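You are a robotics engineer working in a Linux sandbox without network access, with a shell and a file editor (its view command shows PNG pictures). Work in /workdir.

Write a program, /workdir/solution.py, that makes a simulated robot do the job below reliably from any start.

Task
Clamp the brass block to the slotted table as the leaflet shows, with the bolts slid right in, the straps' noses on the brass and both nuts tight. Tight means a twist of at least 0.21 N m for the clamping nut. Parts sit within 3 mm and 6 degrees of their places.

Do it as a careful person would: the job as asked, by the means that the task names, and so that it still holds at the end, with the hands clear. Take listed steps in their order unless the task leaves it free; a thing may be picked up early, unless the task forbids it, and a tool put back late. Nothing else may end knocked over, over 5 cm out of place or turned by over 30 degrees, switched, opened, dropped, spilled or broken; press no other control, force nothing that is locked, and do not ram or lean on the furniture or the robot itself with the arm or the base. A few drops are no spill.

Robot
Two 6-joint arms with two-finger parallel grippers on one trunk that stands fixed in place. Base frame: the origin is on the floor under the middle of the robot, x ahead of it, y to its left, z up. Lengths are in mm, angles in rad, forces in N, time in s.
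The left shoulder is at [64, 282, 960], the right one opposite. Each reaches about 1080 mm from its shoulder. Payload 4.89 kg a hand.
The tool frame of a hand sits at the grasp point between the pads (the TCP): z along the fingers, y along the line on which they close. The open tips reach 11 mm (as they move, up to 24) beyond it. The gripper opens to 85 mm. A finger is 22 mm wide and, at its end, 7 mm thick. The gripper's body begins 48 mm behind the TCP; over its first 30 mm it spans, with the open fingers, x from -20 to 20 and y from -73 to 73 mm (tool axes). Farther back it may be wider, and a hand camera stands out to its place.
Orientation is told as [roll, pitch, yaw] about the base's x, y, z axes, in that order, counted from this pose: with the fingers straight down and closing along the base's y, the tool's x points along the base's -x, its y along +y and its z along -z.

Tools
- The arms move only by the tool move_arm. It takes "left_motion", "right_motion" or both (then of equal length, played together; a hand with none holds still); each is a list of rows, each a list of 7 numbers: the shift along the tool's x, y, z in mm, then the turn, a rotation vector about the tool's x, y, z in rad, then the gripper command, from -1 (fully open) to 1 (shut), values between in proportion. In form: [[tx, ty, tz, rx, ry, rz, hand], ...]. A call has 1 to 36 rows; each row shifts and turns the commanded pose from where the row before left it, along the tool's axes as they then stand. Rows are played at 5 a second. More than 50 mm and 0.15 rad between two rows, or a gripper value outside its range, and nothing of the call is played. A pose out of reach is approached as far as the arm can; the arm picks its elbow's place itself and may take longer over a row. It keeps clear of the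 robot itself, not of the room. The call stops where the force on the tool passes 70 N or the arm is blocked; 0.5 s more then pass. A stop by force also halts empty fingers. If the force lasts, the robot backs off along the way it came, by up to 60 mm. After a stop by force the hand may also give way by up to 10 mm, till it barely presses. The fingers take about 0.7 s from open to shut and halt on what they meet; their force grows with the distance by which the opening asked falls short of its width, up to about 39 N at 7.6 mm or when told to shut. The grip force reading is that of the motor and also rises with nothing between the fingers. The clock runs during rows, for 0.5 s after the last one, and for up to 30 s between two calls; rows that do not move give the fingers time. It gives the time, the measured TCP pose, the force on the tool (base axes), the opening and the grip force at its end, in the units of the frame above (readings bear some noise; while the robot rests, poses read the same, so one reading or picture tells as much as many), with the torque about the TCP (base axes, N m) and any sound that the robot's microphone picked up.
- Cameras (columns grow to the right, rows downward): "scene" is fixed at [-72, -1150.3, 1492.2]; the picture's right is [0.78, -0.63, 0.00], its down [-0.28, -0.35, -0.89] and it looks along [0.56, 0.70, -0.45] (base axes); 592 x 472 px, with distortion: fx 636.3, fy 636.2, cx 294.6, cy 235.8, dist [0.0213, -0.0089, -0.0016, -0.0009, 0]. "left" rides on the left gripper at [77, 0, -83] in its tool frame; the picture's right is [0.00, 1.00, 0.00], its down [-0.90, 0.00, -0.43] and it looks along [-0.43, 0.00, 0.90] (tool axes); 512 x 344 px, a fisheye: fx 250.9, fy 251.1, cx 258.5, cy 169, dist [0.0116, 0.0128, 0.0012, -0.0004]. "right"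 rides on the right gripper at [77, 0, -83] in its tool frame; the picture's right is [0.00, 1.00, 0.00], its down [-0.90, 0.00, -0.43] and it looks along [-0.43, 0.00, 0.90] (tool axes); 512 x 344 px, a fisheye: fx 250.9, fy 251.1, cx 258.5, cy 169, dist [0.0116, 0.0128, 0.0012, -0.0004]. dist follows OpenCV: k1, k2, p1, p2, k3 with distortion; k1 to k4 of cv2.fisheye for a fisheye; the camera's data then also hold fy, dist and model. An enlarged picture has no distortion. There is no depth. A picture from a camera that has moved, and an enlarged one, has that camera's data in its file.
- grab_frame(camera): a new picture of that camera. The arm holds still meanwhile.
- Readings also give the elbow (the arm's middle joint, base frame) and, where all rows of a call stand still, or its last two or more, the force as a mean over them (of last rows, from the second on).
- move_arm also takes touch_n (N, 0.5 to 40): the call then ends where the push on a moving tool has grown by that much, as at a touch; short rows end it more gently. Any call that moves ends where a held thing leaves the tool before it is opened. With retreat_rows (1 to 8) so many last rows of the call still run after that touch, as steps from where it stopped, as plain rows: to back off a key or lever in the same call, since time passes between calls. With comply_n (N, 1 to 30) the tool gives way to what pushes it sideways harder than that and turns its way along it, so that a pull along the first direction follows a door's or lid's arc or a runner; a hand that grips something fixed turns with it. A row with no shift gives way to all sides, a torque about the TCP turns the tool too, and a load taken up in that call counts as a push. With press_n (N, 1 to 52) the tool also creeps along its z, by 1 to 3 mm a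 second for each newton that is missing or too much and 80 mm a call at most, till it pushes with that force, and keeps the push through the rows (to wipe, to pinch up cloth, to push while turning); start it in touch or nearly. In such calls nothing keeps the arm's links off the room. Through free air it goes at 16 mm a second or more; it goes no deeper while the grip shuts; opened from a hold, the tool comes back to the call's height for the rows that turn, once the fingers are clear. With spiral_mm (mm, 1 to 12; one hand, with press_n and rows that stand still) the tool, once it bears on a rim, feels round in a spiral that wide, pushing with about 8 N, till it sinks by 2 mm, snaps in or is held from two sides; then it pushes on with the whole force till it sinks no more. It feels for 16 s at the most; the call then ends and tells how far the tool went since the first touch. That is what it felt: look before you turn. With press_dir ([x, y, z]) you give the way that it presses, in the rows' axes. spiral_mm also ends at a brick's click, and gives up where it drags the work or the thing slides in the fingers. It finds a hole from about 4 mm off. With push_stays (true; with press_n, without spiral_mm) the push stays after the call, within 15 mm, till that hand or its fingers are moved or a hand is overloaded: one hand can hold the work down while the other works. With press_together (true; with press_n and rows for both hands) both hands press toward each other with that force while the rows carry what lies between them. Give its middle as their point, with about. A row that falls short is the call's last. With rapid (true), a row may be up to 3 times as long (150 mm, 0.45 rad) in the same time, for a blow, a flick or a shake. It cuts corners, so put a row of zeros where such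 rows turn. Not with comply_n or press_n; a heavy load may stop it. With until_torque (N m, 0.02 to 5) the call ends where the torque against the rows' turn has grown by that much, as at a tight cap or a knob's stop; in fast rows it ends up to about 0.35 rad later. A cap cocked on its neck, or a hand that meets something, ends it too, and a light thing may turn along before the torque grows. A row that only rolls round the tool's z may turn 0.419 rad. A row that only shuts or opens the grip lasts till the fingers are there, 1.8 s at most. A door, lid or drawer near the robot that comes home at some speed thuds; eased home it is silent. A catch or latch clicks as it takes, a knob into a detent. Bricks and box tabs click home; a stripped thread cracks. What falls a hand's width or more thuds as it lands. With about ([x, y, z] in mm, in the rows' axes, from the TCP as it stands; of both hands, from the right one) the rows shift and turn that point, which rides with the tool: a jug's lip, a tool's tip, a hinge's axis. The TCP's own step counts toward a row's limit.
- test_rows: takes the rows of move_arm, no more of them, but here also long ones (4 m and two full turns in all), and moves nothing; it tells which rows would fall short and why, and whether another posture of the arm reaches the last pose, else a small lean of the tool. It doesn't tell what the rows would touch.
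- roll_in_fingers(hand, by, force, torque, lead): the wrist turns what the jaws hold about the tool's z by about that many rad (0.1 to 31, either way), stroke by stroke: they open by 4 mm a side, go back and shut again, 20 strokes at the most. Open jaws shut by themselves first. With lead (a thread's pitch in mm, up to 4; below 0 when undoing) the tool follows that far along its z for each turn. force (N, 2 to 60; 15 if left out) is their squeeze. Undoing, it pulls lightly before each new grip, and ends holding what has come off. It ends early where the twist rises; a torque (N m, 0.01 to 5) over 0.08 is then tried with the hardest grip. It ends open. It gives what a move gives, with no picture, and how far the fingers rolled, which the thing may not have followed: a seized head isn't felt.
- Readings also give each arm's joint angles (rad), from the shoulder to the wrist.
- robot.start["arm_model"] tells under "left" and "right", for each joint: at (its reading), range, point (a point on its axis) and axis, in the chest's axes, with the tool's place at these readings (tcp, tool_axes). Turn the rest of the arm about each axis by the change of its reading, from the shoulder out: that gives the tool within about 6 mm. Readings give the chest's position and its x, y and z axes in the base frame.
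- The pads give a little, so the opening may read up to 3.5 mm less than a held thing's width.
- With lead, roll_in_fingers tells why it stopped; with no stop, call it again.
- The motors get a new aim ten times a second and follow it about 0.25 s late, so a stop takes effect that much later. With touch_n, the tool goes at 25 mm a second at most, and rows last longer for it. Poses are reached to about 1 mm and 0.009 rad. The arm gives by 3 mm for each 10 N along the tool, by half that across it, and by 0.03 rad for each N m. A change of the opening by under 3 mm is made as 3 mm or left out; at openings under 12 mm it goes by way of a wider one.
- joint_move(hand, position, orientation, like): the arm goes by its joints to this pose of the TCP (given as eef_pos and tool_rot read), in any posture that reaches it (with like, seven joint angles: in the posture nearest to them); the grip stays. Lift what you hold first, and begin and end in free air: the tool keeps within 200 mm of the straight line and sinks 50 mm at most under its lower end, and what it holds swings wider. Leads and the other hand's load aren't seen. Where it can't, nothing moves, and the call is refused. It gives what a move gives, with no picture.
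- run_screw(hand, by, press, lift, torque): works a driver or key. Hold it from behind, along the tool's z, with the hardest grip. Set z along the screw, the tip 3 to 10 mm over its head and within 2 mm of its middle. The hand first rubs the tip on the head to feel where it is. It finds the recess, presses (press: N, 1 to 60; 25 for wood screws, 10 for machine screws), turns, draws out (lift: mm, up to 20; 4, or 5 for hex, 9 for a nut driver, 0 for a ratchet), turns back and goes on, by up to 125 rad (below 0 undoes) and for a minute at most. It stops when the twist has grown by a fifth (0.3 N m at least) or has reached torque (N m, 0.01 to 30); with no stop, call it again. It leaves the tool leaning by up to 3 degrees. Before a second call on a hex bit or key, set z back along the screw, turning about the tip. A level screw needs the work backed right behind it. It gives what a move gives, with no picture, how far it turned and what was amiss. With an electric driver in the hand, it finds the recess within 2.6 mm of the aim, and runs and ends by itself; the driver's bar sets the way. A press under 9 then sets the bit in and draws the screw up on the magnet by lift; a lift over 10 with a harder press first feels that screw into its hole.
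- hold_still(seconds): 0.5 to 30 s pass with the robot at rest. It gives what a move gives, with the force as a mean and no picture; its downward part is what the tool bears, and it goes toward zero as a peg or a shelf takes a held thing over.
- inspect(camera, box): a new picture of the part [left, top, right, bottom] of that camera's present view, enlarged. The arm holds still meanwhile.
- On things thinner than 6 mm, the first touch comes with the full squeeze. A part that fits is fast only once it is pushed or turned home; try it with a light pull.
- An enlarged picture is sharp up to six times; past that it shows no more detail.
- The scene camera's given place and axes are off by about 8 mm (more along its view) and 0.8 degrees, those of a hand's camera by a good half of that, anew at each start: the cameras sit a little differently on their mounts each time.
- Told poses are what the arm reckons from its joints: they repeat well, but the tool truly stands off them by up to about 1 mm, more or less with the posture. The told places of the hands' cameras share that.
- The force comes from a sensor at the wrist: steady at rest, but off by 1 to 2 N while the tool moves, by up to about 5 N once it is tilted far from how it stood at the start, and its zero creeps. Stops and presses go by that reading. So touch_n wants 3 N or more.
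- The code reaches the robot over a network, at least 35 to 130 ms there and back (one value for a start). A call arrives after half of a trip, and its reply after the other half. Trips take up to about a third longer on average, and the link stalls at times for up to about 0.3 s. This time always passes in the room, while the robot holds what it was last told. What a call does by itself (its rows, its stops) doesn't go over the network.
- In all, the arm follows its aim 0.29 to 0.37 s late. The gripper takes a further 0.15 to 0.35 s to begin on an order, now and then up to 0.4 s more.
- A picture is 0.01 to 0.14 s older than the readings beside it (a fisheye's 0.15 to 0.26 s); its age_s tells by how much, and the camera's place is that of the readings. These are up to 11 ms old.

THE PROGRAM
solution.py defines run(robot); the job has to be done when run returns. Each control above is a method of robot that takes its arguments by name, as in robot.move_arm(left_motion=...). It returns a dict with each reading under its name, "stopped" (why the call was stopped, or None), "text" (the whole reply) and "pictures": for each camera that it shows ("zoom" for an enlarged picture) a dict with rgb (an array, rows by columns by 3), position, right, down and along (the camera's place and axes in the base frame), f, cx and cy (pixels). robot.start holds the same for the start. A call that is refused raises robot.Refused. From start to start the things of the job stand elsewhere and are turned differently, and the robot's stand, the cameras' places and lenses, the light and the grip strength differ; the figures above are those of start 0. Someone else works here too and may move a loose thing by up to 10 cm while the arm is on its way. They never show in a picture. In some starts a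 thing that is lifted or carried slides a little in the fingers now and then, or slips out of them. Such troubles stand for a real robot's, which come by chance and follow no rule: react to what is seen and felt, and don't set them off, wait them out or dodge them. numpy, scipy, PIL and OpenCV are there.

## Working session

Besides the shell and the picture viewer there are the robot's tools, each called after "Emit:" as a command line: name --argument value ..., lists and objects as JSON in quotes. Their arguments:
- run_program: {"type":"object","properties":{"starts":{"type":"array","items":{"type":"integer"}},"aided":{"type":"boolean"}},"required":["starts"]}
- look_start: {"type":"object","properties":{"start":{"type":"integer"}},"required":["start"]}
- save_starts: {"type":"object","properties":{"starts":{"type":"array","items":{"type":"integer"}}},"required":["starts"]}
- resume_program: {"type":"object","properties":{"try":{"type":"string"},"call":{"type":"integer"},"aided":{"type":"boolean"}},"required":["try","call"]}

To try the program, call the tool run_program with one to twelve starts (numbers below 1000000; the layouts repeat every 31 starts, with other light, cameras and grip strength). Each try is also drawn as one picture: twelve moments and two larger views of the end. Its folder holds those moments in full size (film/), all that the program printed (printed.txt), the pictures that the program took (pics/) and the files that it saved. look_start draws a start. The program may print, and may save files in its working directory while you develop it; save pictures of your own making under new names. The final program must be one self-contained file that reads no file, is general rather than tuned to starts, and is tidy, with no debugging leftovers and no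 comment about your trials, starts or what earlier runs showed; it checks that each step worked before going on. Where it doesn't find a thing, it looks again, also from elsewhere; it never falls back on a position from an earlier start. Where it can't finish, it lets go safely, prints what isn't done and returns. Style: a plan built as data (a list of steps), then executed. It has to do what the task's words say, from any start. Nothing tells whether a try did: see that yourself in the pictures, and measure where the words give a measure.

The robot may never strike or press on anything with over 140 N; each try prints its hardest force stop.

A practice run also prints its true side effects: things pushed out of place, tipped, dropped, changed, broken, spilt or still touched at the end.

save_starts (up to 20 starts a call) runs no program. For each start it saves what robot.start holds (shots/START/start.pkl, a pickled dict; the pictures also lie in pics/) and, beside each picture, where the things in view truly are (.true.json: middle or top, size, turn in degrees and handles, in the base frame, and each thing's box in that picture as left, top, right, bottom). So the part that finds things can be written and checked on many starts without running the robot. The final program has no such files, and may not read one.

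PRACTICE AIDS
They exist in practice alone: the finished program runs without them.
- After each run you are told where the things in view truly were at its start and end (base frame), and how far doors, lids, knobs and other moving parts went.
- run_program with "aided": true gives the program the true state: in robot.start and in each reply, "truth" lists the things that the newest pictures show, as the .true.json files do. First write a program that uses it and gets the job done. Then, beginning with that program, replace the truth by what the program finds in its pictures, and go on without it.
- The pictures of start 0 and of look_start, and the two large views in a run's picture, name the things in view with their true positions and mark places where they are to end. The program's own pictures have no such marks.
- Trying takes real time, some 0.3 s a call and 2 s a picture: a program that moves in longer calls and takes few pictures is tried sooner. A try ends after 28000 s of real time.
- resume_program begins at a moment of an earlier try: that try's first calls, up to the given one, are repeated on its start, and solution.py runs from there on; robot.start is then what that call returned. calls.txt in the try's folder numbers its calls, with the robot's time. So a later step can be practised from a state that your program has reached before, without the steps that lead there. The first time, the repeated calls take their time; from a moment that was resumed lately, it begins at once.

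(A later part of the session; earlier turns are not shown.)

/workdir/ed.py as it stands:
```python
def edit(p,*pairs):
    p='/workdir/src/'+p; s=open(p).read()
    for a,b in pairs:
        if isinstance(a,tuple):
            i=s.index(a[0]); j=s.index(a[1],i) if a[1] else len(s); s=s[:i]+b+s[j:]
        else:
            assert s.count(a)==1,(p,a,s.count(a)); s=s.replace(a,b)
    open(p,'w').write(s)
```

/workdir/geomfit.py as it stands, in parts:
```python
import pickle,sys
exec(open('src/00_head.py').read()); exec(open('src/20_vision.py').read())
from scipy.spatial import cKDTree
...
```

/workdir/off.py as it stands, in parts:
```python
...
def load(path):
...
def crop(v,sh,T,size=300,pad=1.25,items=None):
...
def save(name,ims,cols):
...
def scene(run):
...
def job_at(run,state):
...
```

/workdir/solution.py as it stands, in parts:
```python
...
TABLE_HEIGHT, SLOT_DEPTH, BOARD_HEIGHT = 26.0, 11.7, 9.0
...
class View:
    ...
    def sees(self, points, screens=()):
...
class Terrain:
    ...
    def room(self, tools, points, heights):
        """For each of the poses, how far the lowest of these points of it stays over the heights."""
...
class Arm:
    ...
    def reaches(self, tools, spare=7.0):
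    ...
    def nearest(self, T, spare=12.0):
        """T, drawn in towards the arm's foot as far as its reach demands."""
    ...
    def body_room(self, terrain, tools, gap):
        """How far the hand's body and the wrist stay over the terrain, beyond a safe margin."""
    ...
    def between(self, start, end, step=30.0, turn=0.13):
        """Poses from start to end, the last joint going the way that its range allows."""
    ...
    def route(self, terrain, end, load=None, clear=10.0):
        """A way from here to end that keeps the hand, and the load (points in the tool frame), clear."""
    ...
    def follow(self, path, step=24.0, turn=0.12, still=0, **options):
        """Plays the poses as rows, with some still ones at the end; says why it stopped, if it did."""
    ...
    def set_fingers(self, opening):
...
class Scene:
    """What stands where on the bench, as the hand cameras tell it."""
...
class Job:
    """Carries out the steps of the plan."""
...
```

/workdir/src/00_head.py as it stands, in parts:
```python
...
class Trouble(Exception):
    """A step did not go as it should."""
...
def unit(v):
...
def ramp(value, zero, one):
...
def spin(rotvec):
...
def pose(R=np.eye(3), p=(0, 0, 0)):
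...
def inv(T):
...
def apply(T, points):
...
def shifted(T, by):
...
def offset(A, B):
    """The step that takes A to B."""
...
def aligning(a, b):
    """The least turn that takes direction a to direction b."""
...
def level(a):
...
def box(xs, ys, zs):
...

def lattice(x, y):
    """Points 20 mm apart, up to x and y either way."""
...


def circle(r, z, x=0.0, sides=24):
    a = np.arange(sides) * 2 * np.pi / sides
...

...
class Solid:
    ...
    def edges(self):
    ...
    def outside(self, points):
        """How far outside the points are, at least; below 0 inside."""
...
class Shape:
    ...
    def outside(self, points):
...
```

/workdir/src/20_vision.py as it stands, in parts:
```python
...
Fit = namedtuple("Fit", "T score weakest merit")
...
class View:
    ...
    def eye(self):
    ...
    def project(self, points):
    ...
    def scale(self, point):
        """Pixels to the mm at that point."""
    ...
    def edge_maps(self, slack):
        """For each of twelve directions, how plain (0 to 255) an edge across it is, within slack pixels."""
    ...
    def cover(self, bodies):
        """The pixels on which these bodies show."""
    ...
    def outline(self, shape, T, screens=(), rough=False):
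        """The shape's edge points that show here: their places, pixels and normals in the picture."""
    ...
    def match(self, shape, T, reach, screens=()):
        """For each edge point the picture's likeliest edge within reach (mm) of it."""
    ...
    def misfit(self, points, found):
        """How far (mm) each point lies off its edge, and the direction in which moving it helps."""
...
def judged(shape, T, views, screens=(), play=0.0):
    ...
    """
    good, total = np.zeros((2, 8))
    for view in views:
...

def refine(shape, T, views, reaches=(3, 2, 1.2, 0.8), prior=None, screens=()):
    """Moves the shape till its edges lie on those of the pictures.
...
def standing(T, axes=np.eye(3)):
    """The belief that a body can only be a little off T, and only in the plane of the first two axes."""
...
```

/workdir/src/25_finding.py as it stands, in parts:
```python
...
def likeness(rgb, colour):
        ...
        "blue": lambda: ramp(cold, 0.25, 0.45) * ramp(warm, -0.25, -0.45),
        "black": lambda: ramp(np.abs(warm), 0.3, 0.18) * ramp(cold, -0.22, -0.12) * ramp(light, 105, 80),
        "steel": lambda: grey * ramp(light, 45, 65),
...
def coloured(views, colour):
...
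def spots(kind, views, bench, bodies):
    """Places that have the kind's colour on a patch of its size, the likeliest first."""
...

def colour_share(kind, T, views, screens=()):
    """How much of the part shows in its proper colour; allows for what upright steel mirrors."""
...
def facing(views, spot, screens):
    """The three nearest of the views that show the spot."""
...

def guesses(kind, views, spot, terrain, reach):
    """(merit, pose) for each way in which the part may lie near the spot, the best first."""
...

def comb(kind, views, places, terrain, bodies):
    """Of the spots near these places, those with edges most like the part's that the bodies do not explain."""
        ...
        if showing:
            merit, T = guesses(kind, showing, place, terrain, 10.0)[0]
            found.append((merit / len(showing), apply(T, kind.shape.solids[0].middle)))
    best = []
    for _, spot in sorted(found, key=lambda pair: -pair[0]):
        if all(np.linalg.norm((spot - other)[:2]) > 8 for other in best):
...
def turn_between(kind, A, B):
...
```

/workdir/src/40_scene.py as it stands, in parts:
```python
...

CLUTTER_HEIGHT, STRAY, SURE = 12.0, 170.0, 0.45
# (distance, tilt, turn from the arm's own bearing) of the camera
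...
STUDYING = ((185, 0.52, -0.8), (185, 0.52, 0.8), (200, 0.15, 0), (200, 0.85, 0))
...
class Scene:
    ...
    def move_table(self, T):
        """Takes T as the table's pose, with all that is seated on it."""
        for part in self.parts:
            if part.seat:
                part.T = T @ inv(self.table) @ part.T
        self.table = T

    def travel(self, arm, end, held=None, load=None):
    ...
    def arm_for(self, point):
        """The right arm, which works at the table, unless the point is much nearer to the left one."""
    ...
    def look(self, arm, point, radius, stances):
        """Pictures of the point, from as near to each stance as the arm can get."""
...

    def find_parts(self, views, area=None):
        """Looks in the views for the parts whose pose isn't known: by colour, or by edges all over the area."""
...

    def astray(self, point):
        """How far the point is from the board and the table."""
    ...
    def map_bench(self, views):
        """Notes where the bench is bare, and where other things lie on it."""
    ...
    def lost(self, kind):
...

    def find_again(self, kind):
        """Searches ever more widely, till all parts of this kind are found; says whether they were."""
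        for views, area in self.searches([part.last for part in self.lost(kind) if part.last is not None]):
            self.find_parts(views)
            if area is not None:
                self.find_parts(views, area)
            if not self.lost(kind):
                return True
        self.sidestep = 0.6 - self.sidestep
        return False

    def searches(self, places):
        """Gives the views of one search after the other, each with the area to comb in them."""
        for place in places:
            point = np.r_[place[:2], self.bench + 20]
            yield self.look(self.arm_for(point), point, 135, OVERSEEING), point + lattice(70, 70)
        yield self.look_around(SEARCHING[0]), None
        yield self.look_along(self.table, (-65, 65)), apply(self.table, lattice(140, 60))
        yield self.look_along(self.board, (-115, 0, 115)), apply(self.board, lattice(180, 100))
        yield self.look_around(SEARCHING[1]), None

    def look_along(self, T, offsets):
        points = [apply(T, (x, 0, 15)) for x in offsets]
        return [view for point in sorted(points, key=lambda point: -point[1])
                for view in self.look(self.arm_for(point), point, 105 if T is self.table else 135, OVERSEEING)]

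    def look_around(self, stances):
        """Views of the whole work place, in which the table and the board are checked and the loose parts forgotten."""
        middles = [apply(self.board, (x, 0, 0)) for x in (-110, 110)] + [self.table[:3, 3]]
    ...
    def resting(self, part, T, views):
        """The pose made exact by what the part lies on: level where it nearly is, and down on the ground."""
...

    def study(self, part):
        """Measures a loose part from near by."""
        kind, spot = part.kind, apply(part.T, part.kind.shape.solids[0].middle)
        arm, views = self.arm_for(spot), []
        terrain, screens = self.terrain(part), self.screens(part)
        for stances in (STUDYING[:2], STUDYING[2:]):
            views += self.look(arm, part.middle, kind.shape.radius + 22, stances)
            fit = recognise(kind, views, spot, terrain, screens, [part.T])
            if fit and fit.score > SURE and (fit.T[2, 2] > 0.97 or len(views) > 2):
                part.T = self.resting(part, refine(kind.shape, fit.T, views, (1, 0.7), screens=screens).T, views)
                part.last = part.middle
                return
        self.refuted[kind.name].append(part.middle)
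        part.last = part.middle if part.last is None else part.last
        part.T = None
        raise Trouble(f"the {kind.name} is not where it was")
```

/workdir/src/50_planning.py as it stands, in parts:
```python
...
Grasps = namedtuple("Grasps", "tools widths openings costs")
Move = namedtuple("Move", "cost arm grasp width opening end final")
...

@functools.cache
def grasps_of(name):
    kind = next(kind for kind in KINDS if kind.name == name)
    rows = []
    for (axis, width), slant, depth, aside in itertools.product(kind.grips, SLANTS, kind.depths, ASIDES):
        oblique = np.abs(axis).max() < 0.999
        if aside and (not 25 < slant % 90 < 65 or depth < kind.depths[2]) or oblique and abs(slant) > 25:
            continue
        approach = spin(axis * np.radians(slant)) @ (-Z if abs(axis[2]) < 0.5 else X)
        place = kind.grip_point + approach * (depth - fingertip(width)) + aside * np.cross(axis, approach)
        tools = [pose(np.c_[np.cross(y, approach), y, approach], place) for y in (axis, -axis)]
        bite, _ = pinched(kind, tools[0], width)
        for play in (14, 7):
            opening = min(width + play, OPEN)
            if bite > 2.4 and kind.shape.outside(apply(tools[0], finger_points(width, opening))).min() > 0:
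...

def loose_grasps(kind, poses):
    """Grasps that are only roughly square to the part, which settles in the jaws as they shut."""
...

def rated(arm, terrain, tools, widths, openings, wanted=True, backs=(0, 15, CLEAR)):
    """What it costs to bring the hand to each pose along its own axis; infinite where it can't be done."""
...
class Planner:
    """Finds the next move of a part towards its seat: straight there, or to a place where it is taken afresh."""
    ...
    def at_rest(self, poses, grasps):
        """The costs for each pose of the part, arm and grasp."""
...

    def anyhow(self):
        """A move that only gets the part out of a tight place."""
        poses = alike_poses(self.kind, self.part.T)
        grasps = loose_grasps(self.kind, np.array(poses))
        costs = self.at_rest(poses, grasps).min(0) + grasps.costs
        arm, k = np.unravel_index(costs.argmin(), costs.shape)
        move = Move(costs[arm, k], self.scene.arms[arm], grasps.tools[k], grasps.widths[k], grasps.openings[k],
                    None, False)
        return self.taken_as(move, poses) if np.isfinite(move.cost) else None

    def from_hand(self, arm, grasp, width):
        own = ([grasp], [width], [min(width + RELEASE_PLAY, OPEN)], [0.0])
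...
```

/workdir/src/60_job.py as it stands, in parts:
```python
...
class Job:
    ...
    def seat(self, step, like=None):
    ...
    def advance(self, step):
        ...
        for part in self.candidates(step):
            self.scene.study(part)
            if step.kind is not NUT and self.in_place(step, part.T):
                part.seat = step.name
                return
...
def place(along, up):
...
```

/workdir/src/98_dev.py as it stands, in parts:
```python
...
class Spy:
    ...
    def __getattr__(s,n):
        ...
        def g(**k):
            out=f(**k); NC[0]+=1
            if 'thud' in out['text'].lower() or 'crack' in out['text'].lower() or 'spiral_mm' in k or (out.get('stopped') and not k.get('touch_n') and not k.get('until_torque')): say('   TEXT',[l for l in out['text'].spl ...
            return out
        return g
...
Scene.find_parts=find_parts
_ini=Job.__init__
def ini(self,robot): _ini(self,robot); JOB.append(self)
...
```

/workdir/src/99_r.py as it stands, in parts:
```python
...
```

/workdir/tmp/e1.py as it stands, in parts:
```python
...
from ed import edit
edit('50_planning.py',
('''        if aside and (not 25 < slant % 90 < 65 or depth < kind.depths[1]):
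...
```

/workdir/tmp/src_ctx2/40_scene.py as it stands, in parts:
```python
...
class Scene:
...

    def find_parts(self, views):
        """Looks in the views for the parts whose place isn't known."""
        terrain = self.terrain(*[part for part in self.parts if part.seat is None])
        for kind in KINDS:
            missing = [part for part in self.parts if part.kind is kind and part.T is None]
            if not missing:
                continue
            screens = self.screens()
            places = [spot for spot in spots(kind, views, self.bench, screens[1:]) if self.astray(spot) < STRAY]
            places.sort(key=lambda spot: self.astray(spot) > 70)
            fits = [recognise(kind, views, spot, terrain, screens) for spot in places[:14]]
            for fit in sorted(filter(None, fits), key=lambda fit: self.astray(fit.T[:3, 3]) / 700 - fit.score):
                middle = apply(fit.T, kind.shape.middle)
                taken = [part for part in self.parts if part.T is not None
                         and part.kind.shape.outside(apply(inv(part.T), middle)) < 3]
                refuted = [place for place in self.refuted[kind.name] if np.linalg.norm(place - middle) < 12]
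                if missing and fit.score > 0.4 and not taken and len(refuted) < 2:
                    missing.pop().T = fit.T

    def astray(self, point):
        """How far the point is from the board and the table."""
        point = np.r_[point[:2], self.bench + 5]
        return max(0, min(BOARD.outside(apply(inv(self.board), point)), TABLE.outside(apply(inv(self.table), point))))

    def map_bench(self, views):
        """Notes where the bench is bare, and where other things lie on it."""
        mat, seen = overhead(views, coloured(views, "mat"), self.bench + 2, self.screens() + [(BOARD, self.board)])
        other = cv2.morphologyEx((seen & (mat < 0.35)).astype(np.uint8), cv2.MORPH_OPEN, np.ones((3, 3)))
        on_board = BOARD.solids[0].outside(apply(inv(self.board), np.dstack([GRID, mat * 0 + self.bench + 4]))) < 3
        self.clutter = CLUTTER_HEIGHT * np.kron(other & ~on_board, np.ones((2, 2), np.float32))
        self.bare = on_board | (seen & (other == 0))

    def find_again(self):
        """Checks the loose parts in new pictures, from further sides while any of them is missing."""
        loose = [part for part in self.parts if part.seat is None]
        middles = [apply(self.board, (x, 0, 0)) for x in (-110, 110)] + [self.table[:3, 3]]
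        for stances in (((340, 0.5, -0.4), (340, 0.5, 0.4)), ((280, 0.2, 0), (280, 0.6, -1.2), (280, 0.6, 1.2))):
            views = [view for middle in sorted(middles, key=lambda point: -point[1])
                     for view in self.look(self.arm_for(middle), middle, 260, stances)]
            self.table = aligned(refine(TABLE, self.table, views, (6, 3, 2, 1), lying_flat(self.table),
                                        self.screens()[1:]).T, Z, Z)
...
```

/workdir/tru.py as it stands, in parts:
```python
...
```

View /workdir/tmp/v.png

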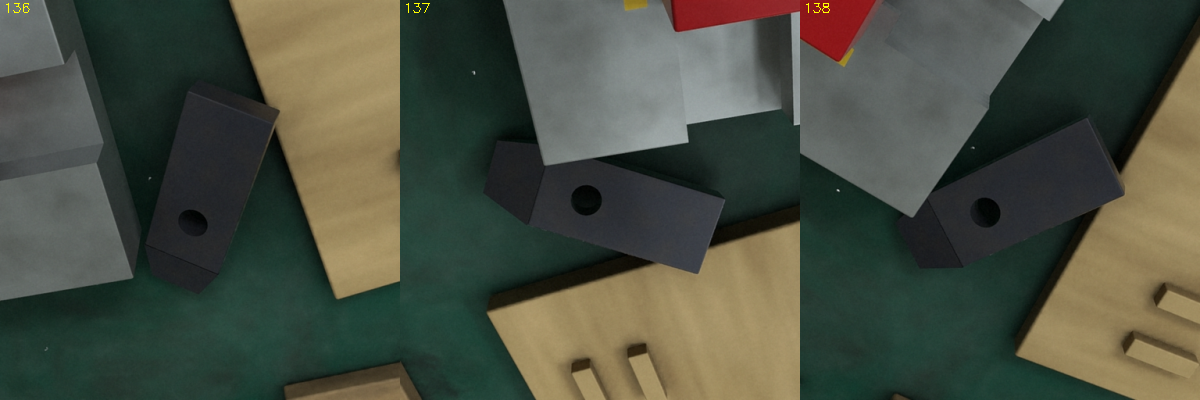

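```bash
cd /workdir && cp -r src tmp/src_ctx5a && python3 - <<'EOF'
from ed import edit
edit('20_vision.py',
(('    good, total = np.zeros((2, 8))','def refine'),'''    good, bearings = np.zeros((2, 0))
    for view in views:
        found = view.match(shape, T, 1.2 + 2 * play, screens)
        if found:
            miss, _ = view.misfit(found.points, found)
            slack = 0.3 + play + 0.7 / view.scale(T[:3, 3])
            x, y, _ = (found.points - apply(T, shape.middle)).T
            good = np.r_[good, found.weights * np.exp(-(miss / slack) ** 2)]
            bearings = np.r_[bearings, np.arctan2(y, x)]
    weakest = min((side.sum() + 1) / (len(side) + 2) for side in np.array_split(good[bearings.argsort()], 8))
    return Fit(T, good.sum() / (len(good) + 5), weakest, good.sum() - 0.35 * len(good))


'''))
edit('25_finding.py',
('''ramp(np.abs(warm), 0.3, 0.18) * ramp(cold, -0.22, -0.12) * ramp(light, 105, 80),''',
 '''np.maximum(ramp(np.abs(warm), 0.3, 0.18) * ramp(cold, -0.22, -0.12) * ramp(light, 105, 80),
                                    ramp(np.abs(warm - 0.1), 0.4, 0.25) * ramp(light, 42, 32)),'''),
(('@functools.cache\ndef attitudes','def colour_share'),'''@functools.cache
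def attitudes(name, leaning=False):
    """The ways in which a part of this kind may be turned as it lies flat, or as it leans on something."""
    kind = next(kind for kind in KINDS if kind.name == name)
    ups = kind.rests + [unit(Z + kind.lean * level(a)) for a in np.arange(4) * np.pi / 2 if kind.lean]
    if leaning:
        ups = [np.cos(tilt) * Z + np.sin(tilt) * level(a) for tilt in np.linspace(0, np.pi, 13)
               for a in np.linspace(0, 2 * np.pi / kind.alike, int(23 * np.sin(tilt) / kind.alike) + 1, False)]
    step = 12 if kind.shape.radius < 32 or leaning else 7.5
    return np.array([spin(Z * np.radians(yaw)) @ aligning(up, Z)
                     for up in ups for yaw in np.arange(0, 360 / (kind.alike if abs(up[2]) > 0.999 else 1), step)])


'''),
(('def guesses','def comb'),'''def support(shape, T, view, edges, moves):
    """How well the shape's outline lies on the edge maps, for each of these moves in the picture."""
    _, pixels, normals = view.outline(shape, T, rough=True)
    bins = np.rint(np.arctan2(normals[:, 1], normals[:, 0]) / np.pi * len(edges)).astype(int) % len(edges)
    at = np.clip(np.rint(pixels).astype(int) + moves[:, None], 0, np.array(edges.shape[:0:-1]) - 1)
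    return (edges[bins, at[..., 1], at[..., 0]] / 255 - 0.3).sum(1)


def scanner(shape, views, spot, shifts):
    """Gives a function that finds the best of these shifts for a pose near the spot, and its merit."""
    maps = [view.edge_maps(round(1.2 * view.scale(spot))) for view in views]
    moves = [np.rint(view.project(spot + shifts) - view.project(spot)).astype(int) for view in views]

    def scan(T):
        merit = sum(support(shape, T, *each) for each in zip(views, maps, moves))
        return merit.max(), shifted(T, shifts[merit.argmax()])

    return scan


def ranked(guesses):
    return sorted(guesses, key=lambda guess: -guess[0])


def lying_guesses(kind, views, spot, terrain, reach):
    """(merit, pose) for each way in which the part may lie near the spot, the best first."""
    shape, middle = kind.shape, kind.shape.solids[0].middle
    scan = scanner(shape, views, spot, lattice(reach, reach, 2))
    sight = np.mean([(view.eye - spot) / (view.eye - spot)[2] for view in views], axis=0)
    heights = spot[2] - terrain.above(spot + box((-10, 10), (-10, 10), (0,)), terrain.top)
    grounds = [heights.min(), heights.max()] if np.ptp(heights) > 5.5 else [heights.mean()]
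    return ranked(scan(pose(R, spot + sight * (ground + ((middle - shape.corners) @ R[2]).max() - spot[2]) - R @ middle))
                  for R, ground in itertools.product(attitudes(kind.name), grounds))


def leaning_guesses(kind, views, spot):
    """The same for any attitude and height: the steepest view tells the attitude, the others the height."""
    shape, view = kind.shape, max(views, key=lambda view: unit(view.eye - spot)[2])
    across = scanner(shape, [view], spot, lattice(14, 14, 2))
    along = scanner(shape, views, spot, np.outer(np.arange(-24, 25, 1.5), unit(view.eye - spot)))
    first = ranked(across(pose(R, spot - R @ shape.solids[0].middle)) for R in attitudes(kind.name, True))
    return ranked(along(T) for _, T in first[:300])


def distinct(kind, guesses, count):
    """The first few poses that differ."""
    poses = []
    for _, T in guesses:
        if len(poses) < count and all(turn_between(kind, T, other) > 0.3 or abs(T[2, 3] - other[2, 3]) > 5
                                      for other in poses):
            poses.append(T)
    return poses


def recognise(kind, views, spot, terrain, screens=(), hints=()):
    """The pose near the spot that explains the pictures best, of all in which such a part may lie."""
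    shape, views = kind.shape, facing(views, spot, screens)
    if not views:
        return None
    vivid = [(view, coloured([view], "red")[0] - 0.5) for view in views if kind.colour == "red"]

    def fitted(T):
        fit = refine(shape, T, views, (3, 2.2, 1.5, 1), (T, np.eye(3), (20, 20, 5, 0.15, 0.15, 0.3)), screens)
        merit = fit.merit - 0.05 * abs(fit.merit) * (fit.T[2, 2] < -0.5)
        for view, field in vivid:
            merit += 0.7 * field[view.cover([(shape, fit.T)])].sum() / view.scale(spot) ** 2
        return fit._replace(merit=merit)

    poses = distinct(kind, lying_guesses(kind, views, spot, terrain, 8), 8) + list(hints)
    best = max(map(fitted, poses), key=lambda fit: fit.merit)
    middle = pose(p=shape.solids[0].middle)
    axes = () if kind in (BOLT, BRASS) else (X,) if kind.alike > 1 else (X, Y, Z)
    flipped = [fitted(best.T @ middle @ pose(spin(axis * np.pi)) @ inv(middle)) for axis in axes]
    best = max([best] + flipped, key=lambda fit: fit.merit)
    return best._replace(score=best.score * ramp(best.weakest, -0.3, 0.4))


'''),
('guesses(kind, showing, place, terrain, 10.0)[0]','lying_guesses(kind, showing, place, terrain, 10)[0]'),
('sorted(found, key=lambda pair: -pair[0])','ranked(found)'))
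edit('00_head.py',
(('def lattice','def circle'),'''def lattice(x, y, step=20):
    """Points in a plane, up to x and y either way."""
    return box(np.arange(-x, x + 1, step), np.arange(-y, y + 1, step), (0,))


'''))
edit('40_scene.py',
(('    def find_parts','    def astray'),'''    def find_parts(self, views):
        """Takes the parts whose pose isn't known to be where the views plainly show such parts."""
        for kind in KINDS:
            if self.lost(kind):
                for fit in self.sightings(kind, views):
                    if self.lost(kind) and fit.score > 0.4 and self.astray(fit.T[:3, 3]) < STRAY and self.new(kind, fit):
                        self.lost(kind)[0].T = fit.T

    def sightings(self, kind, views, area=None):
        """What looks like such a part, the likeliest first: found by its colour, or by edges all over the area."""
        terrain, screens = self.terrain(clutter=False), self.screens()
        if area is None:
            places = spots(kind, views, self.bench, screens[1:])
            places.sort(key=lambda spot: np.searchsorted((70, STRAY), self.astray(spot)))
        else:
            places = comb(kind, views, area + np.outer(10 - terrain.above(area, terrain.top), Z), terrain, screens)
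        fits = []
        for spot in places[:14]:
            fit = recognise(kind, views, spot, terrain, screens)
            if fit:
                share = colour_share(kind, fit.T, facing(views, spot, screens), screens)
                fits.append(fit._replace(score=fit.score * ramp(share, 0.15, 0.55)))
        return sorted(fits, key=lambda fit: self.astray(fit.T[:3, 3]) / 700 - fit.score)

    def new(self, kind, fit):
        """Whether the sighting is neither a known part nor something that has been taken for one in vain."""
        middle = apply(fit.T, kind.shape.middle)
        taken = any(part.kind.shape.outside(apply(inv(part.T), middle)) < 2 for part in self.parts if part.T is not None)
        return not taken and sum(np.linalg.norm(place - middle) < 12 for place in self.refuted[kind.name]) < 2

    def forget_moved(self, views):
        """Forgets the pose of each loose part whose place shows in the views without it."""
        for part in self.parts:
            if part.seat is None and part.T is not None:
                showing = facing(views, part.middle, self.screens(part))
                fit = refine(part.kind.shape, part.T, showing, (3, 2, 1.5), standing(part.T), self.screens(part))
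                if len(showing) > 1 and (fit.score < 0.4 or np.linalg.norm(offset(part.T, fit.T)[:3]) > 4):
                    part.last, part.T = part.middle, None

'''),
(('    def find_again','    def searches'),'''    def find_again(self, kind):
        """Searches ever more widely, till all parts of this kind are found; says whether they were."""
        missing = self.lost(kind)
        for views, area in self.searches([part.last for part in missing if part.last is not None]):
            self.forget_moved(views)
            self.find_parts(views)
            for part in missing:
                if part.T is not None:
                    self.study(part)
            for within in [None] + [area] * (area is not None):
                if self.lost(kind):
                    self.follow_up(kind, self.sightings(kind, views, within))
            if not self.lost(kind):
                return True
        self.sidestep = 0.6 - self.sidestep
        return False

    def follow_up(self, kind, sightings):
        """Takes a close look at the best of the doubtful sightings."""
        doubtful = (fit for fit in sightings if fit.score > FAINT and self.new(kind, fit))
        for fit in itertools.islice(doubtful, 3):
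            for part in self.lost(kind)[:1]:
                part.T = fit.T
                self.study(part)

'''),
('''        for part in self.parts:
            if part.seat is None:
                part.T = None
        self.find_parts(views)
        self.map_bench(views)''','''        self.forget_moved(views)
        self.find_parts(views)
        self.map_bench(views)'''),
('''"""Views of the whole work place, in which the table and the board are checked and the loose parts forgotten."""''',
 '''"""Views of the whole work place, by which all that is known of it is brought up to date."""'''),
(('    def study',None),'''    def study(self, part):
        """Measures a loose part from near by; says whether it is there."""
        kind, spot = part.kind, apply(part.T, part.kind.shape.solids[0].middle)
        arm, terrain, screens = self.arm_for(spot), self.terrain(part), self.screens(part)
        views = self.look(arm, part.middle, kind.shape.radius + 22, STUDYING[:2])
        fit = recognise(kind, views, spot, terrain, screens, [part.T])
        if not fit or fit.score < PLAIN or fit.T[2, 2] < 0.97:
            views += self.look(arm, part.middle, kind.shape.radius + 22, STUDYING[2:])
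            fit = recognise(kind, views, spot, terrain, screens, [part.T] + [fit.T for fit in [fit] if fit])
        if fit and fit.score < PLAIN:
            leaning = distinct(kind, leaning_guesses(kind, facing(views, spot, screens), spot), 12)
            fit = recognise(kind, views, spot, terrain, screens, [fit.T] + leaning)
        if fit and fit.score > SURE and colour_share(kind, fit.T, views, screens) > 0.3:
            part.T = self.resting(part, refine(kind.shape, fit.T, views, (1, 0.7), screens=screens).T, views)
            part.last = part.middle
        else:
            self.refuted[kind.name].append(part.middle)
            part.last, part.T = part.middle if part.last is None else part.last, None
        return part.T is not None


'''),
('CLUTTER_HEIGHT, STRAY, SURE = 12.0, 170.0, 0.45','CLUTTER_HEIGHT, STRAY = 12.0, 170.0\nFAINT, SURE, PLAIN = 0.18, 0.45, 0.58'))
edit('50_planning.py',
(('def loose_grasps','def rated'),'''def loose_grasps(shape, T):
    """Grasps anywhere on a part at T that are only roughly square to two of its faces: it settles as the jaws shut."""
    rows = []
    for yaw, cant, slant in itertools.product(np.arange(12) * np.pi / 12, np.arange(-3, 4) * 0.2, np.arange(-2, 3) * 0.35):
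        R = T[:3, :3].T @ spin(Z * yaw) @ spin(X * (np.pi + cant)) @ spin(Y * slant)
        x, y, z = ((shape.points - shape.middle) @ R).T
        square = np.maximum(np.abs(shape.first @ R[:, 1]), np.abs(shape.second @ R[:, 1]))
        for aside in np.arange(-24, 25, 6)[np.abs(np.arange(-24, 25, 6)) < np.ptp(x) / 2 + 3]:
            beside = 2 * (11.5 - np.abs(x - aside))
            for tip in z[beside > 0].min(initial=99) + np.array([3.5, 5, 7, 10, 14, 19]):
                over = np.minimum(tip - z, beside)
                low, high = y[over > 0].min(initial=99), y[over > 0].max(initial=-99)
                sides = [(over > 0) & (np.abs(y - end) < 0.4) for end in (low, high)]
                bite, askew = (min(each[side].max(initial=0) for side in sides) for each in (over, square))
                width = 3 * np.ceil((high - low) / 3)
                if bite > 2.4 and askew > 0.88 and 5 < width < OPEN - 3:
                    cost = 5 * ramp(bite, 8, 2.4) + 10 * np.arccos(min(askew, 1)) + 0.12 * abs(aside)
                    tool = pose(R, shape.middle + R @ (aside, (low + high) / 2, tip - fingertip(width)))
                    rows += [(tool @ pose(spin(Z * half)), width, min(width + play, OPEN), cost + 6 / play)
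                             for half in (0, np.pi) for play in (3, 9)]
    return Grasps(*map(np.array, zip(*rows)))


'''),
(('    def anyhow','    def from_hand'),'''    def anyhow(self):
        """A move that only gets the part out of a tight place."""
        grasps = loose_grasps(self.kind.shape, self.part.T)
        costs = self.at_rest([self.part.T], grasps)[0] + grasps.costs
        arm, k = np.unravel_index(costs.argmin(), costs.shape)
        move = Move(costs[arm, k], self.scene.arms[arm], grasps.tools[k], grasps.widths[k], grasps.openings[k],
                    None, False)
        return move if np.isfinite(move.cost) else None

'''))
edit('60_job.py',
('''            self.scene.study(part)
            if step.kind is not NUT''','''            if not self.scene.study(part):
                raise Trouble(f"the {step.kind.name} is not where it was")
            if step.kind is not NUT'''),
('''        else:
            scene.study(part)
        if not self.in_place(step, part.T):''','''        elif not scene.study(part) or not self.in_place(step, part.T):'''))
EOF
cat > t11.py <<'EOF'
from off import *
job=job_at('026_start39','state664.pkl'); sc=job.scene
part=[p for p in sc.parts if p.kind is STRAP and p.seat is None][0]; step=PLAN[7]
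t=time.time(); g=loose_grasps(STRAP.shape,part.T); print(len(g.tools),time.time()-t)
m=Planner(sc,part,step,job.seat(step)).anyhow(); print(time.time()-t, m and (m.cost,m.arm.side,m.width,m.opening,m.grasp))
EOF
python3 t11.py
```

```text
3992 0.6098580360412598
1.3502564430236816 (np.float64(6.432040074234996), 'right', np.float64(69.0), np.float64(78.0), array([[ 0.11, -0.99,  0.07, -4.43],
       [-0.96, -0.12, -0.26, -9.41],
       [ 0.27, -0.04, -0.96, 16.09],
       [ 0.  ,  0.  ,  0.  ,  1.  ]]))
```

```bash
cd /workdir && cat >> off.py <<'EOF'
def views_of(run,state,idx=None):
    d=pickle.load(open('runs/%s/%s'%(run,state),'rb')); out=[]
    for n,(side,rgb,f,c,T,tool,gap) in enumerate(pickle.load(open('runs/%s/log.pkl'%run,'rb'))):
        if idx is None or n in idx:
            k=int(side=='left'); v=View(dict(rgb=rgb,f=f,cx=c[0],cy=c[1]),tool@d['mounts'][k],[(hand_shape(gap),tool)],d['gains'][k]); v.side=side; v.n=n; out.append(v)
    return out
EOF
cat > t12.py <<'EOF'
from off import *
import os,re
for run in sys.argv[1:]:
    st=min((f for f in os.listdir('runs/'+run) if f.startswith('state')),key=lambda f:int(f[5:-4]))
    n=int(re.search(r'resting v(\d+)',open('runs/%s/dev.txt'%run).read()).group(1))
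    job=job_at(run,st); sc=job.scene; V=views_of(run,st,range(n)); ref=[(p.kind,p.T) for p in sc.parts]
    for p in sc.parts: p.T=None
    t=time.time(); out=[]
    for kind in KINDS:
        S=sc.sightings(kind,V); good=[];bad=[]
        for f in S:
            ok=any(k is kind and T is not None and np.linalg.norm(apply(T,k.shape.middle)-apply(f.T,k.shape.middle))<6 for k,T in ref)
            if sc.new(kind,f):
                if ok: good.append(f.score); sc.lost(kind)[0].T=f.T
                else: bad.append(f.score)
        out.append('%s %s|%.2f'%(kind.name[:2],' '.join('%.2f'%g for g in good),max(bad,default=0)))
    print(run,'%.0fs'%(time.time()-t),'  '.join(out),flush=True)
EOF
(python3 t12.py 019_start3 019_start4 022_start6 022_start7 025_start10 > tmp/o1 2>&1 &  python3 t12.py 025_start11 025_start15 025_start5 026_start39 026_start40 > tmp/o2 2>&1; wait); cat tmp/o1 tmp/o2
```

```text
019_start3 25s ne 0.72|0.00  he 0.79 0.71|0.24  br 0.79|0.25  st 0.84 0.79|0.52  cl 0.75 0.66|0.31  sl 0.65 0.65|0.17
019_start4 25s ne 0.88|0.00  he 0.76 0.61|0.38  br 0.81|0.33  st 0.83 0.81|0.58  cl 0.77 0.62|0.63  sl 0.71 0.68|0.20
022_start6 25s ne 0.82|0.00  he 0.68 0.46|0.00  br 0.44|0.43  st 0.82 0.81|0.44  cl 0.77 0.77|0.32  sl 0.74 0.68|0.30
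022_start7 26s ne 0.79|0.00  he 0.80 0.72|0.37  br 0.91|0.35  st 0.85 0.82|0.44  cl 0.75 0.70|0.30  sl 0.73 0.65|0.20
025_start10 27s ne 0.80|0.00  he 0.81 0.68|0.27  br 0.75|0.46  st 0.80 0.78|0.62  cl 0.78 0.77|0.38  sl 0.68 0.66|0.19
025_start11 27s ne 0.78|0.00  he 0.83 0.60|0.38  br 0.80|0.47  st 0.75 0.70|0.36  cl 0.76 0.74|0.60  sl 0.70 0.62|0.18
025_start15 25s ne 0.83|0.00  he 0.83 0.73|0.00  br 0.85|0.36  st 0.86 0.83|0.35  cl 0.75 0.61|0.46  sl 0.75 0.68|0.29
025_start5 27s ne 0.83|0.00  he 0.77 0.76|0.34  br 0.70|0.30  st 0.80 0.78|0.56  cl 0.75 0.74|0.62  sl 0.70 0.60|0.20
026_start39 26s ne 0.79|0.00  he 0.78 0.78|0.51  br 0.81|0.51  st 0.84 0.82|0.28  cl 0.79 0.75|0.44  sl 0.68 0.64|0.22
026_start40 26s ne 0.74|0.00  he 0.75 0.72|0.43  br 0.79|0.33  st 0.77 0.73|0.38  cl 0.70 0.70|0.58  sl 0.63 0.61|0.18
```

```bash
cd /workdir && cat > t13.py <<'EOF'
from off import *
import os,re
ims=[]
for run in sys.argv[2:]:
    st=min((f for f in os.listdir('runs/'+run) if f.startswith('state')),key=lambda f:int(f[5:-4]))
    n=int(re.search(r'resting v(\d+)',open('runs/%s/dev.txt'%run).read()).group(1))
    job=job_at(run,st); sc=job.scene; V=views_of(run,st,range(n))
    for kind in (HEEL,BRASS,STRAP,NUT):
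        for f in [f for f in sc.sightings(kind,V) if f.score>.42 and sc.new(kind,f)][:2]:
            m=apply(f.T,kind.shape.middle); v=facing(V,m,sc.screens())[0]
            im=crop(v,kind.shape,f.T,200,1.8); cv2.putText(im,'%s %.2f a%d %s'%(kind.name[:4],f.score,sc.astray(m),run[-2:]),(3,12),0,.45,(255,255,0)); ims.append(im)
pickle.dump(ims,open(sys.argv[1],'wb'))
EOF
(python3 t13.py tmp/i1.pkl 019_start3 019_start4 022_start6 025_start10 & python3 t13.py tmp/i2.pkl 025_start11 025_start5 026_start39 026_start40; wait); python3 -c "
from off import *
save('a.png',pickle.load(open('tmp/i1.pkl','rb'))+pickle.load(open('tmp/i2.pkl','rb')),6)"
```

```text
(no output)
```

View /workdir/tmp/a.png

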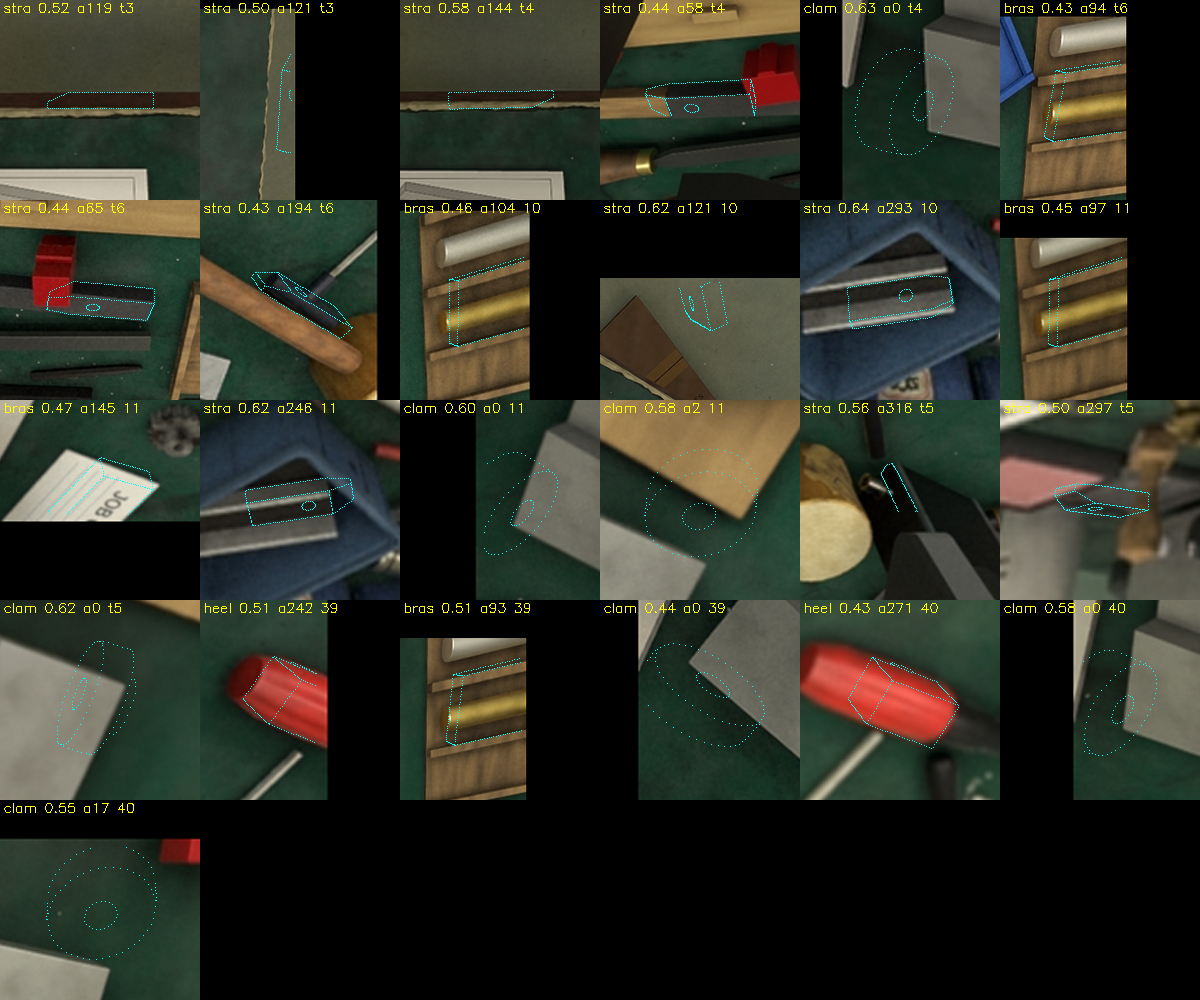

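```bash
cd /workdir && python3 - <<'EOF'
from ed import edit
edit('25_finding.py',
('''def recognise(''','''def plausible(shape, T, views, screens):
    """Below 1 for a pose that is sunk into another body, or hardly shows."""
    points = apply(T, shape.points[::3])
    sunk = np.any([other.outside(apply(inv(P), points)) < -2 for other, P in screens], axis=0).mean()
    return ramp(sunk, 0.25, 0.05) * ramp(np.mean([view.sees(points, screens) for view in views]), 0.25, 0.7)


def recognise('''),
('terrain, screens=(), hints=()):','terrain, screens, hints=()):'),
('''        return fit._replace(merit=merit)
''','''        belief = plausible(shape, fit.T, views, screens)
        return Fit(fit.T, fit.score * belief * ramp(fit.weakest, -0.3, 0.4), fit.weakest, merit - 40 * (1 - belief))
'''),
('''    best = max([best] + flipped, key=lambda fit: fit.merit)
    return best._replace(score=best.score * ramp(best.weakest, -0.3, 0.4))
''','''    return max([best] + flipped, key=lambda fit: fit.merit)
'''))
edit('98_dev.py',
("            out=f(**k); NC[0]+=1\n","            out=f(**k); NC[0]+=1\n            if n=='inspect' and out.get('truth'): TRUTH[0]=out['truth']\n"),
("LOG=[];","TRUTH=[None]; LOG=[];"),
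("_ini=Job.__init__",'''_study=Scene.study; REC=[]
_recognise=recognise
def recognise(*a,**k):
    f=_recognise(*a,**k); REC.append(f and round(float(f.score),2)); REC[:]=REC[-9:]; return f
def true_of(kind):
    tr=TRUTH[0]; tr=(tr['things'] if isinstance(tr,dict) else tr) or []
    return [np.array(t.get('centre') or t.get('top')) for t in tr if t['name']==kind.name]
def study(self,part):
    at=part.middle; REC.clear(); n=len(LOG); t=time.process_time(); r=_study(self,part); at=part.middle if r else at
    near=min(true_of(part.kind),key=lambda c:np.linalg.norm(c-at),default=None)
    say('  study',part.kind.name[:5],'v%d'%n,REC,'%.0fs'%(time.process_time()-t),'OK' if r else 'NO',at.round(1),part.T[2,:3].round(2) if r else '','' if near is None else 'true %s'%(near-at).round(0)); return r
Scene.study=study
_ini=Job.__init__'''))
EOF
cat > src/97_drop.txt <<'EOF'
_travel=Scene.travel; DROPPED=Counter(); RNG=[]
import json; CFG=json.load(open('/workdir/tmp/drop.json'))
def travel(self,arm,end,held=None,load=None):
    if not RNG: RNG.append(np.random.default_rng(int(abs(self.arms[0].lens['position'][0]*1000+self.arms[0].lens['f']*1e4))+CFG.get('seed',0)))
    rng=RNG[0]
    if held is not None and DROPPED[id(held)]<CFG.get('times',1) and JOB[0].final:
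        DROPPED[id(held)]+=1
        if rng.random()<CFG['p'].get(held.kind.name[:2],0):
            tall=max([59 if p.kind is BOLT else 30 for p in self.parts if p is not held and p.seat is None],default=0)
            path=arm.route(self.terrain(held,least=BOARD_HEIGHT+tall),end,load); k=max(3,int(len(path)*rng.uniform(.1,.95)))
            arm.follow(path[:k],still=1); up=arm.nearest(shifted(arm.aim,(12+rng.uniform(0,15))*Z)); arm.follow([up],still=1)
            for _ in range(20):
                c=apply(up,(0,0,22)); R=spin(level(rng.uniform(0,6.28))*rng.uniform(.2,1.0)); T=pose(R@up[:3,:3],c+R@(up[:3,3]-c)); ter=self.terrain(held)
                if arm.reaches(T[None],15)[0] and arm.body_room(ter,T[None],85)[0]>5 and ter.room(T[None],load,ter.far)[0]>3 and -T[2,2]>.45: arm.follow(arm.between(up,T),still=2); break
            say('!! DEVDROP',held.kind.name,apply(arm.aim,(0,0,22)).round()); arm.set_fingers(min(arm.gap+25,85)); arm.follow(arm.between(arm.aim,up),still=1); arm.set_fingers(0)
            raise Trouble('dev drop')
    return _travel(self,arm,end,held,load)
Scene.travel=travel
_bring=Job.bring; Job.final=False
def bring(self,step,move):
    self.final=move.final
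    try: return _bring(self,step,move)
    finally: self.final=False
Job.bring=bring
if CFG.get('noscrew'):
    PLAN[-2:]=[s._replace(drive=lambda *a:None) for s in PLAN[-2:]]
    _inp=Job.in_place
    Job.in_place=lambda s,st,T: _inp(s,st,shifted(T,-7.2*Z) if st.kind is NUT else T)
EOF
cat > build.sh <<'EOF'
#!/bin/bash
cd /workdir
cat src/[0-8]*.py > solution.py
case "$1" in
 "") ;;
 d) cat src/98_dev.py src/97_drop.txt src/99_a.py >> solution.py;;
 rd) cat src/98_dev.py src/97_drop.txt src/99_r.py >> solution.py;;
 *) cat src/98_dev.py src/99_$1.py >> solution.py;;
esac
python3 -m py_compile solution.py && wc -l solution.py
EOF
rm src/99_d.py src/99_rd.py
echo '{"seed":1,"times":2,"noscrew":true,"p":{"cl":1.0,"st":0,"he":0,"br":0,"ne":0,"sl":0}}' > tmp/drop.json
echo '["025_start10","state470.pkl"]' > tmp/resume.json; ./build.sh rd
```

```text
2150 solution.py
```

Emit:
resume_program --try "025_start10" --call 470 --aided true

```text
start 10: the program ran to its end; ended at 3304 s after 1049 calls; force stops 0; side effects: none; picture: runs/030_start10/film.png
truly, at the start (base frame, mm): slotted table middle [734.0, -267.0, 797.0], turned -91.0 degrees; nest plate middle [800.0, 261.0, 796.0], turned 5.0 degrees; brass block middle [684.0, 228.0, 796.0], turned -86.0 degrees; slot bolt middle [745.0, 52.0, 818.0], turned -86.0 degrees; heel block middle [864.0, 95.0, 790.0], turned -7.0 degrees; strap clamp middle [703.0, 138.0, 794.0], turned 94.0 degrees; slot bolt middle [744.0, -26.0, 818.0], turned 103.0 degrees; heel block middle [789.0, -24.0, 804.0], turned -53.0 degrees; strap clamp middle [774.0, 134.0, 794.0], turned -86.0 degrees; clamping nut middle [648.0, 21.0, 792.0], turned -38.0 degrees; clamping nut middle [708.0, -91.0,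 786.0], turned -61.0 degrees; clamp set board middle [740.0, 114.0, 787.0], turned -86.0 degrees; large screwdriver middle [744.0, 543.0, 792.0], turned -112.0 degrees; t-handle key middle [795.0, 485.0, 784.0], turned -35.0 degrees; sheet offcut middle [896.0, 405.0, 781.0], turned -90.0 degrees; wooden mallet middle [840.0, 446.0, 811.0], turned -90.0 degrees
truly, at the end (base frame, mm): slotted table middle [734.0, -267.0, 797.0], turned -91.0 degrees; nest plate middle [734.0, -267.0, 813.0], turned -91.0 degrees; brass block middle [734.0, -267.0, 824.0], turned -91.0 degrees; slot bolt middle [736.0, -217.0, 824.0], turned -91.0 degrees; heel block middle [735.0, -186.0, 817.0], turned -91.0 degrees; strap clamp middle [736.0, -212.0, 836.0], turned 90.0 degrees; slot bolt middle [733.0, -319.0, 823.0], turned 87.0 degrees; heel block middle [733.0, -349.0, 817.0], turned -91.0 degrees; strap clamp middle [733.0, -324.0, 836.0], turned -90.0 degrees; clamping nut middle [733.0, -319.0, 854.0], turned -122.0 degrees; clamping nut middle [745.0, 4.0, 795.0], turned 83.0 degrees; large screwdriver middle [744.0, 543.0, 792.0], turned -112.0 degrees; leaflet middle [750.0, -625.0, 913.0], turned -90.0 degrees; tailstock handwheel middle [726.0, 662.0, 883.0], turned to -0.0 degrees (shut 0.0, open 360.0); feed handwheel middle [662.0, 680.0, 815.0], turned to 0.0 degrees (shut 0.0, open 360.0); small screwdriver middle [739.0, 606.0, 786.0], turned -128.0 degrees
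truly, parts that move: digital scale tare button slides from 0 (shut) to 2 (open) mm: -0 at the start, -0 to -0 on the way, -0 at the end; table clamp screw turns from 0 (shut) to 360 (open) degrees: 0 at the start, 0 to 0 on the way, 0 at the end; tailstock handwheel turns from 0 (shut) to 360 (open) degrees: -0 at the start, -0 to -0 on the way, -0 at the end; feed handwheel turns from 0 (shut) to 360 (open) degrees: 0 at the start, 0 to 0 on the way, 0 at the end; drill lever turns from 0 (shut) to 72 (open) degrees: -0 at the start, -0 to -0 on the way, -0 at the end; drill switch turns from 0 (shut) to 24 (open) degrees: 0 at the start, 0 to 0 on the way, 0 at the end; table clamp pad slides from -4 (shut) to 9 (open) mm: 0 at the start, 0 to 0 on the way, 0 at the end
Trying again to screw the first nut tight: dev drop.
Trying again to screw the first nut tight: dev drop.
Trying again to screw the first nut tight: dev drop.
Trying again to screw the first nut tight: the clamping nut does not sit right.
Trying again to screw the first nut tight: the right arm was stopped on its way (stopped in row 4 (right hand): the held thing left the tool; the commanded pose is now the measured one).
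Trying again to screw the first nut tight: dev drop.
Trying again to screw the first nut tight: no clamping nut is to be seen.
Trying again to screw the first nut tight: no clamping nut is to be seen.
Trying again to screw the first nut tight: no clamping nut is to be seen.
Trying again to screw the first nut tight: no clamping nut is to be seen.
GAVE UP no attempt to screw the first nut tight has worked
['screw the first nut tight', 'screw the second nut tight'] []
```

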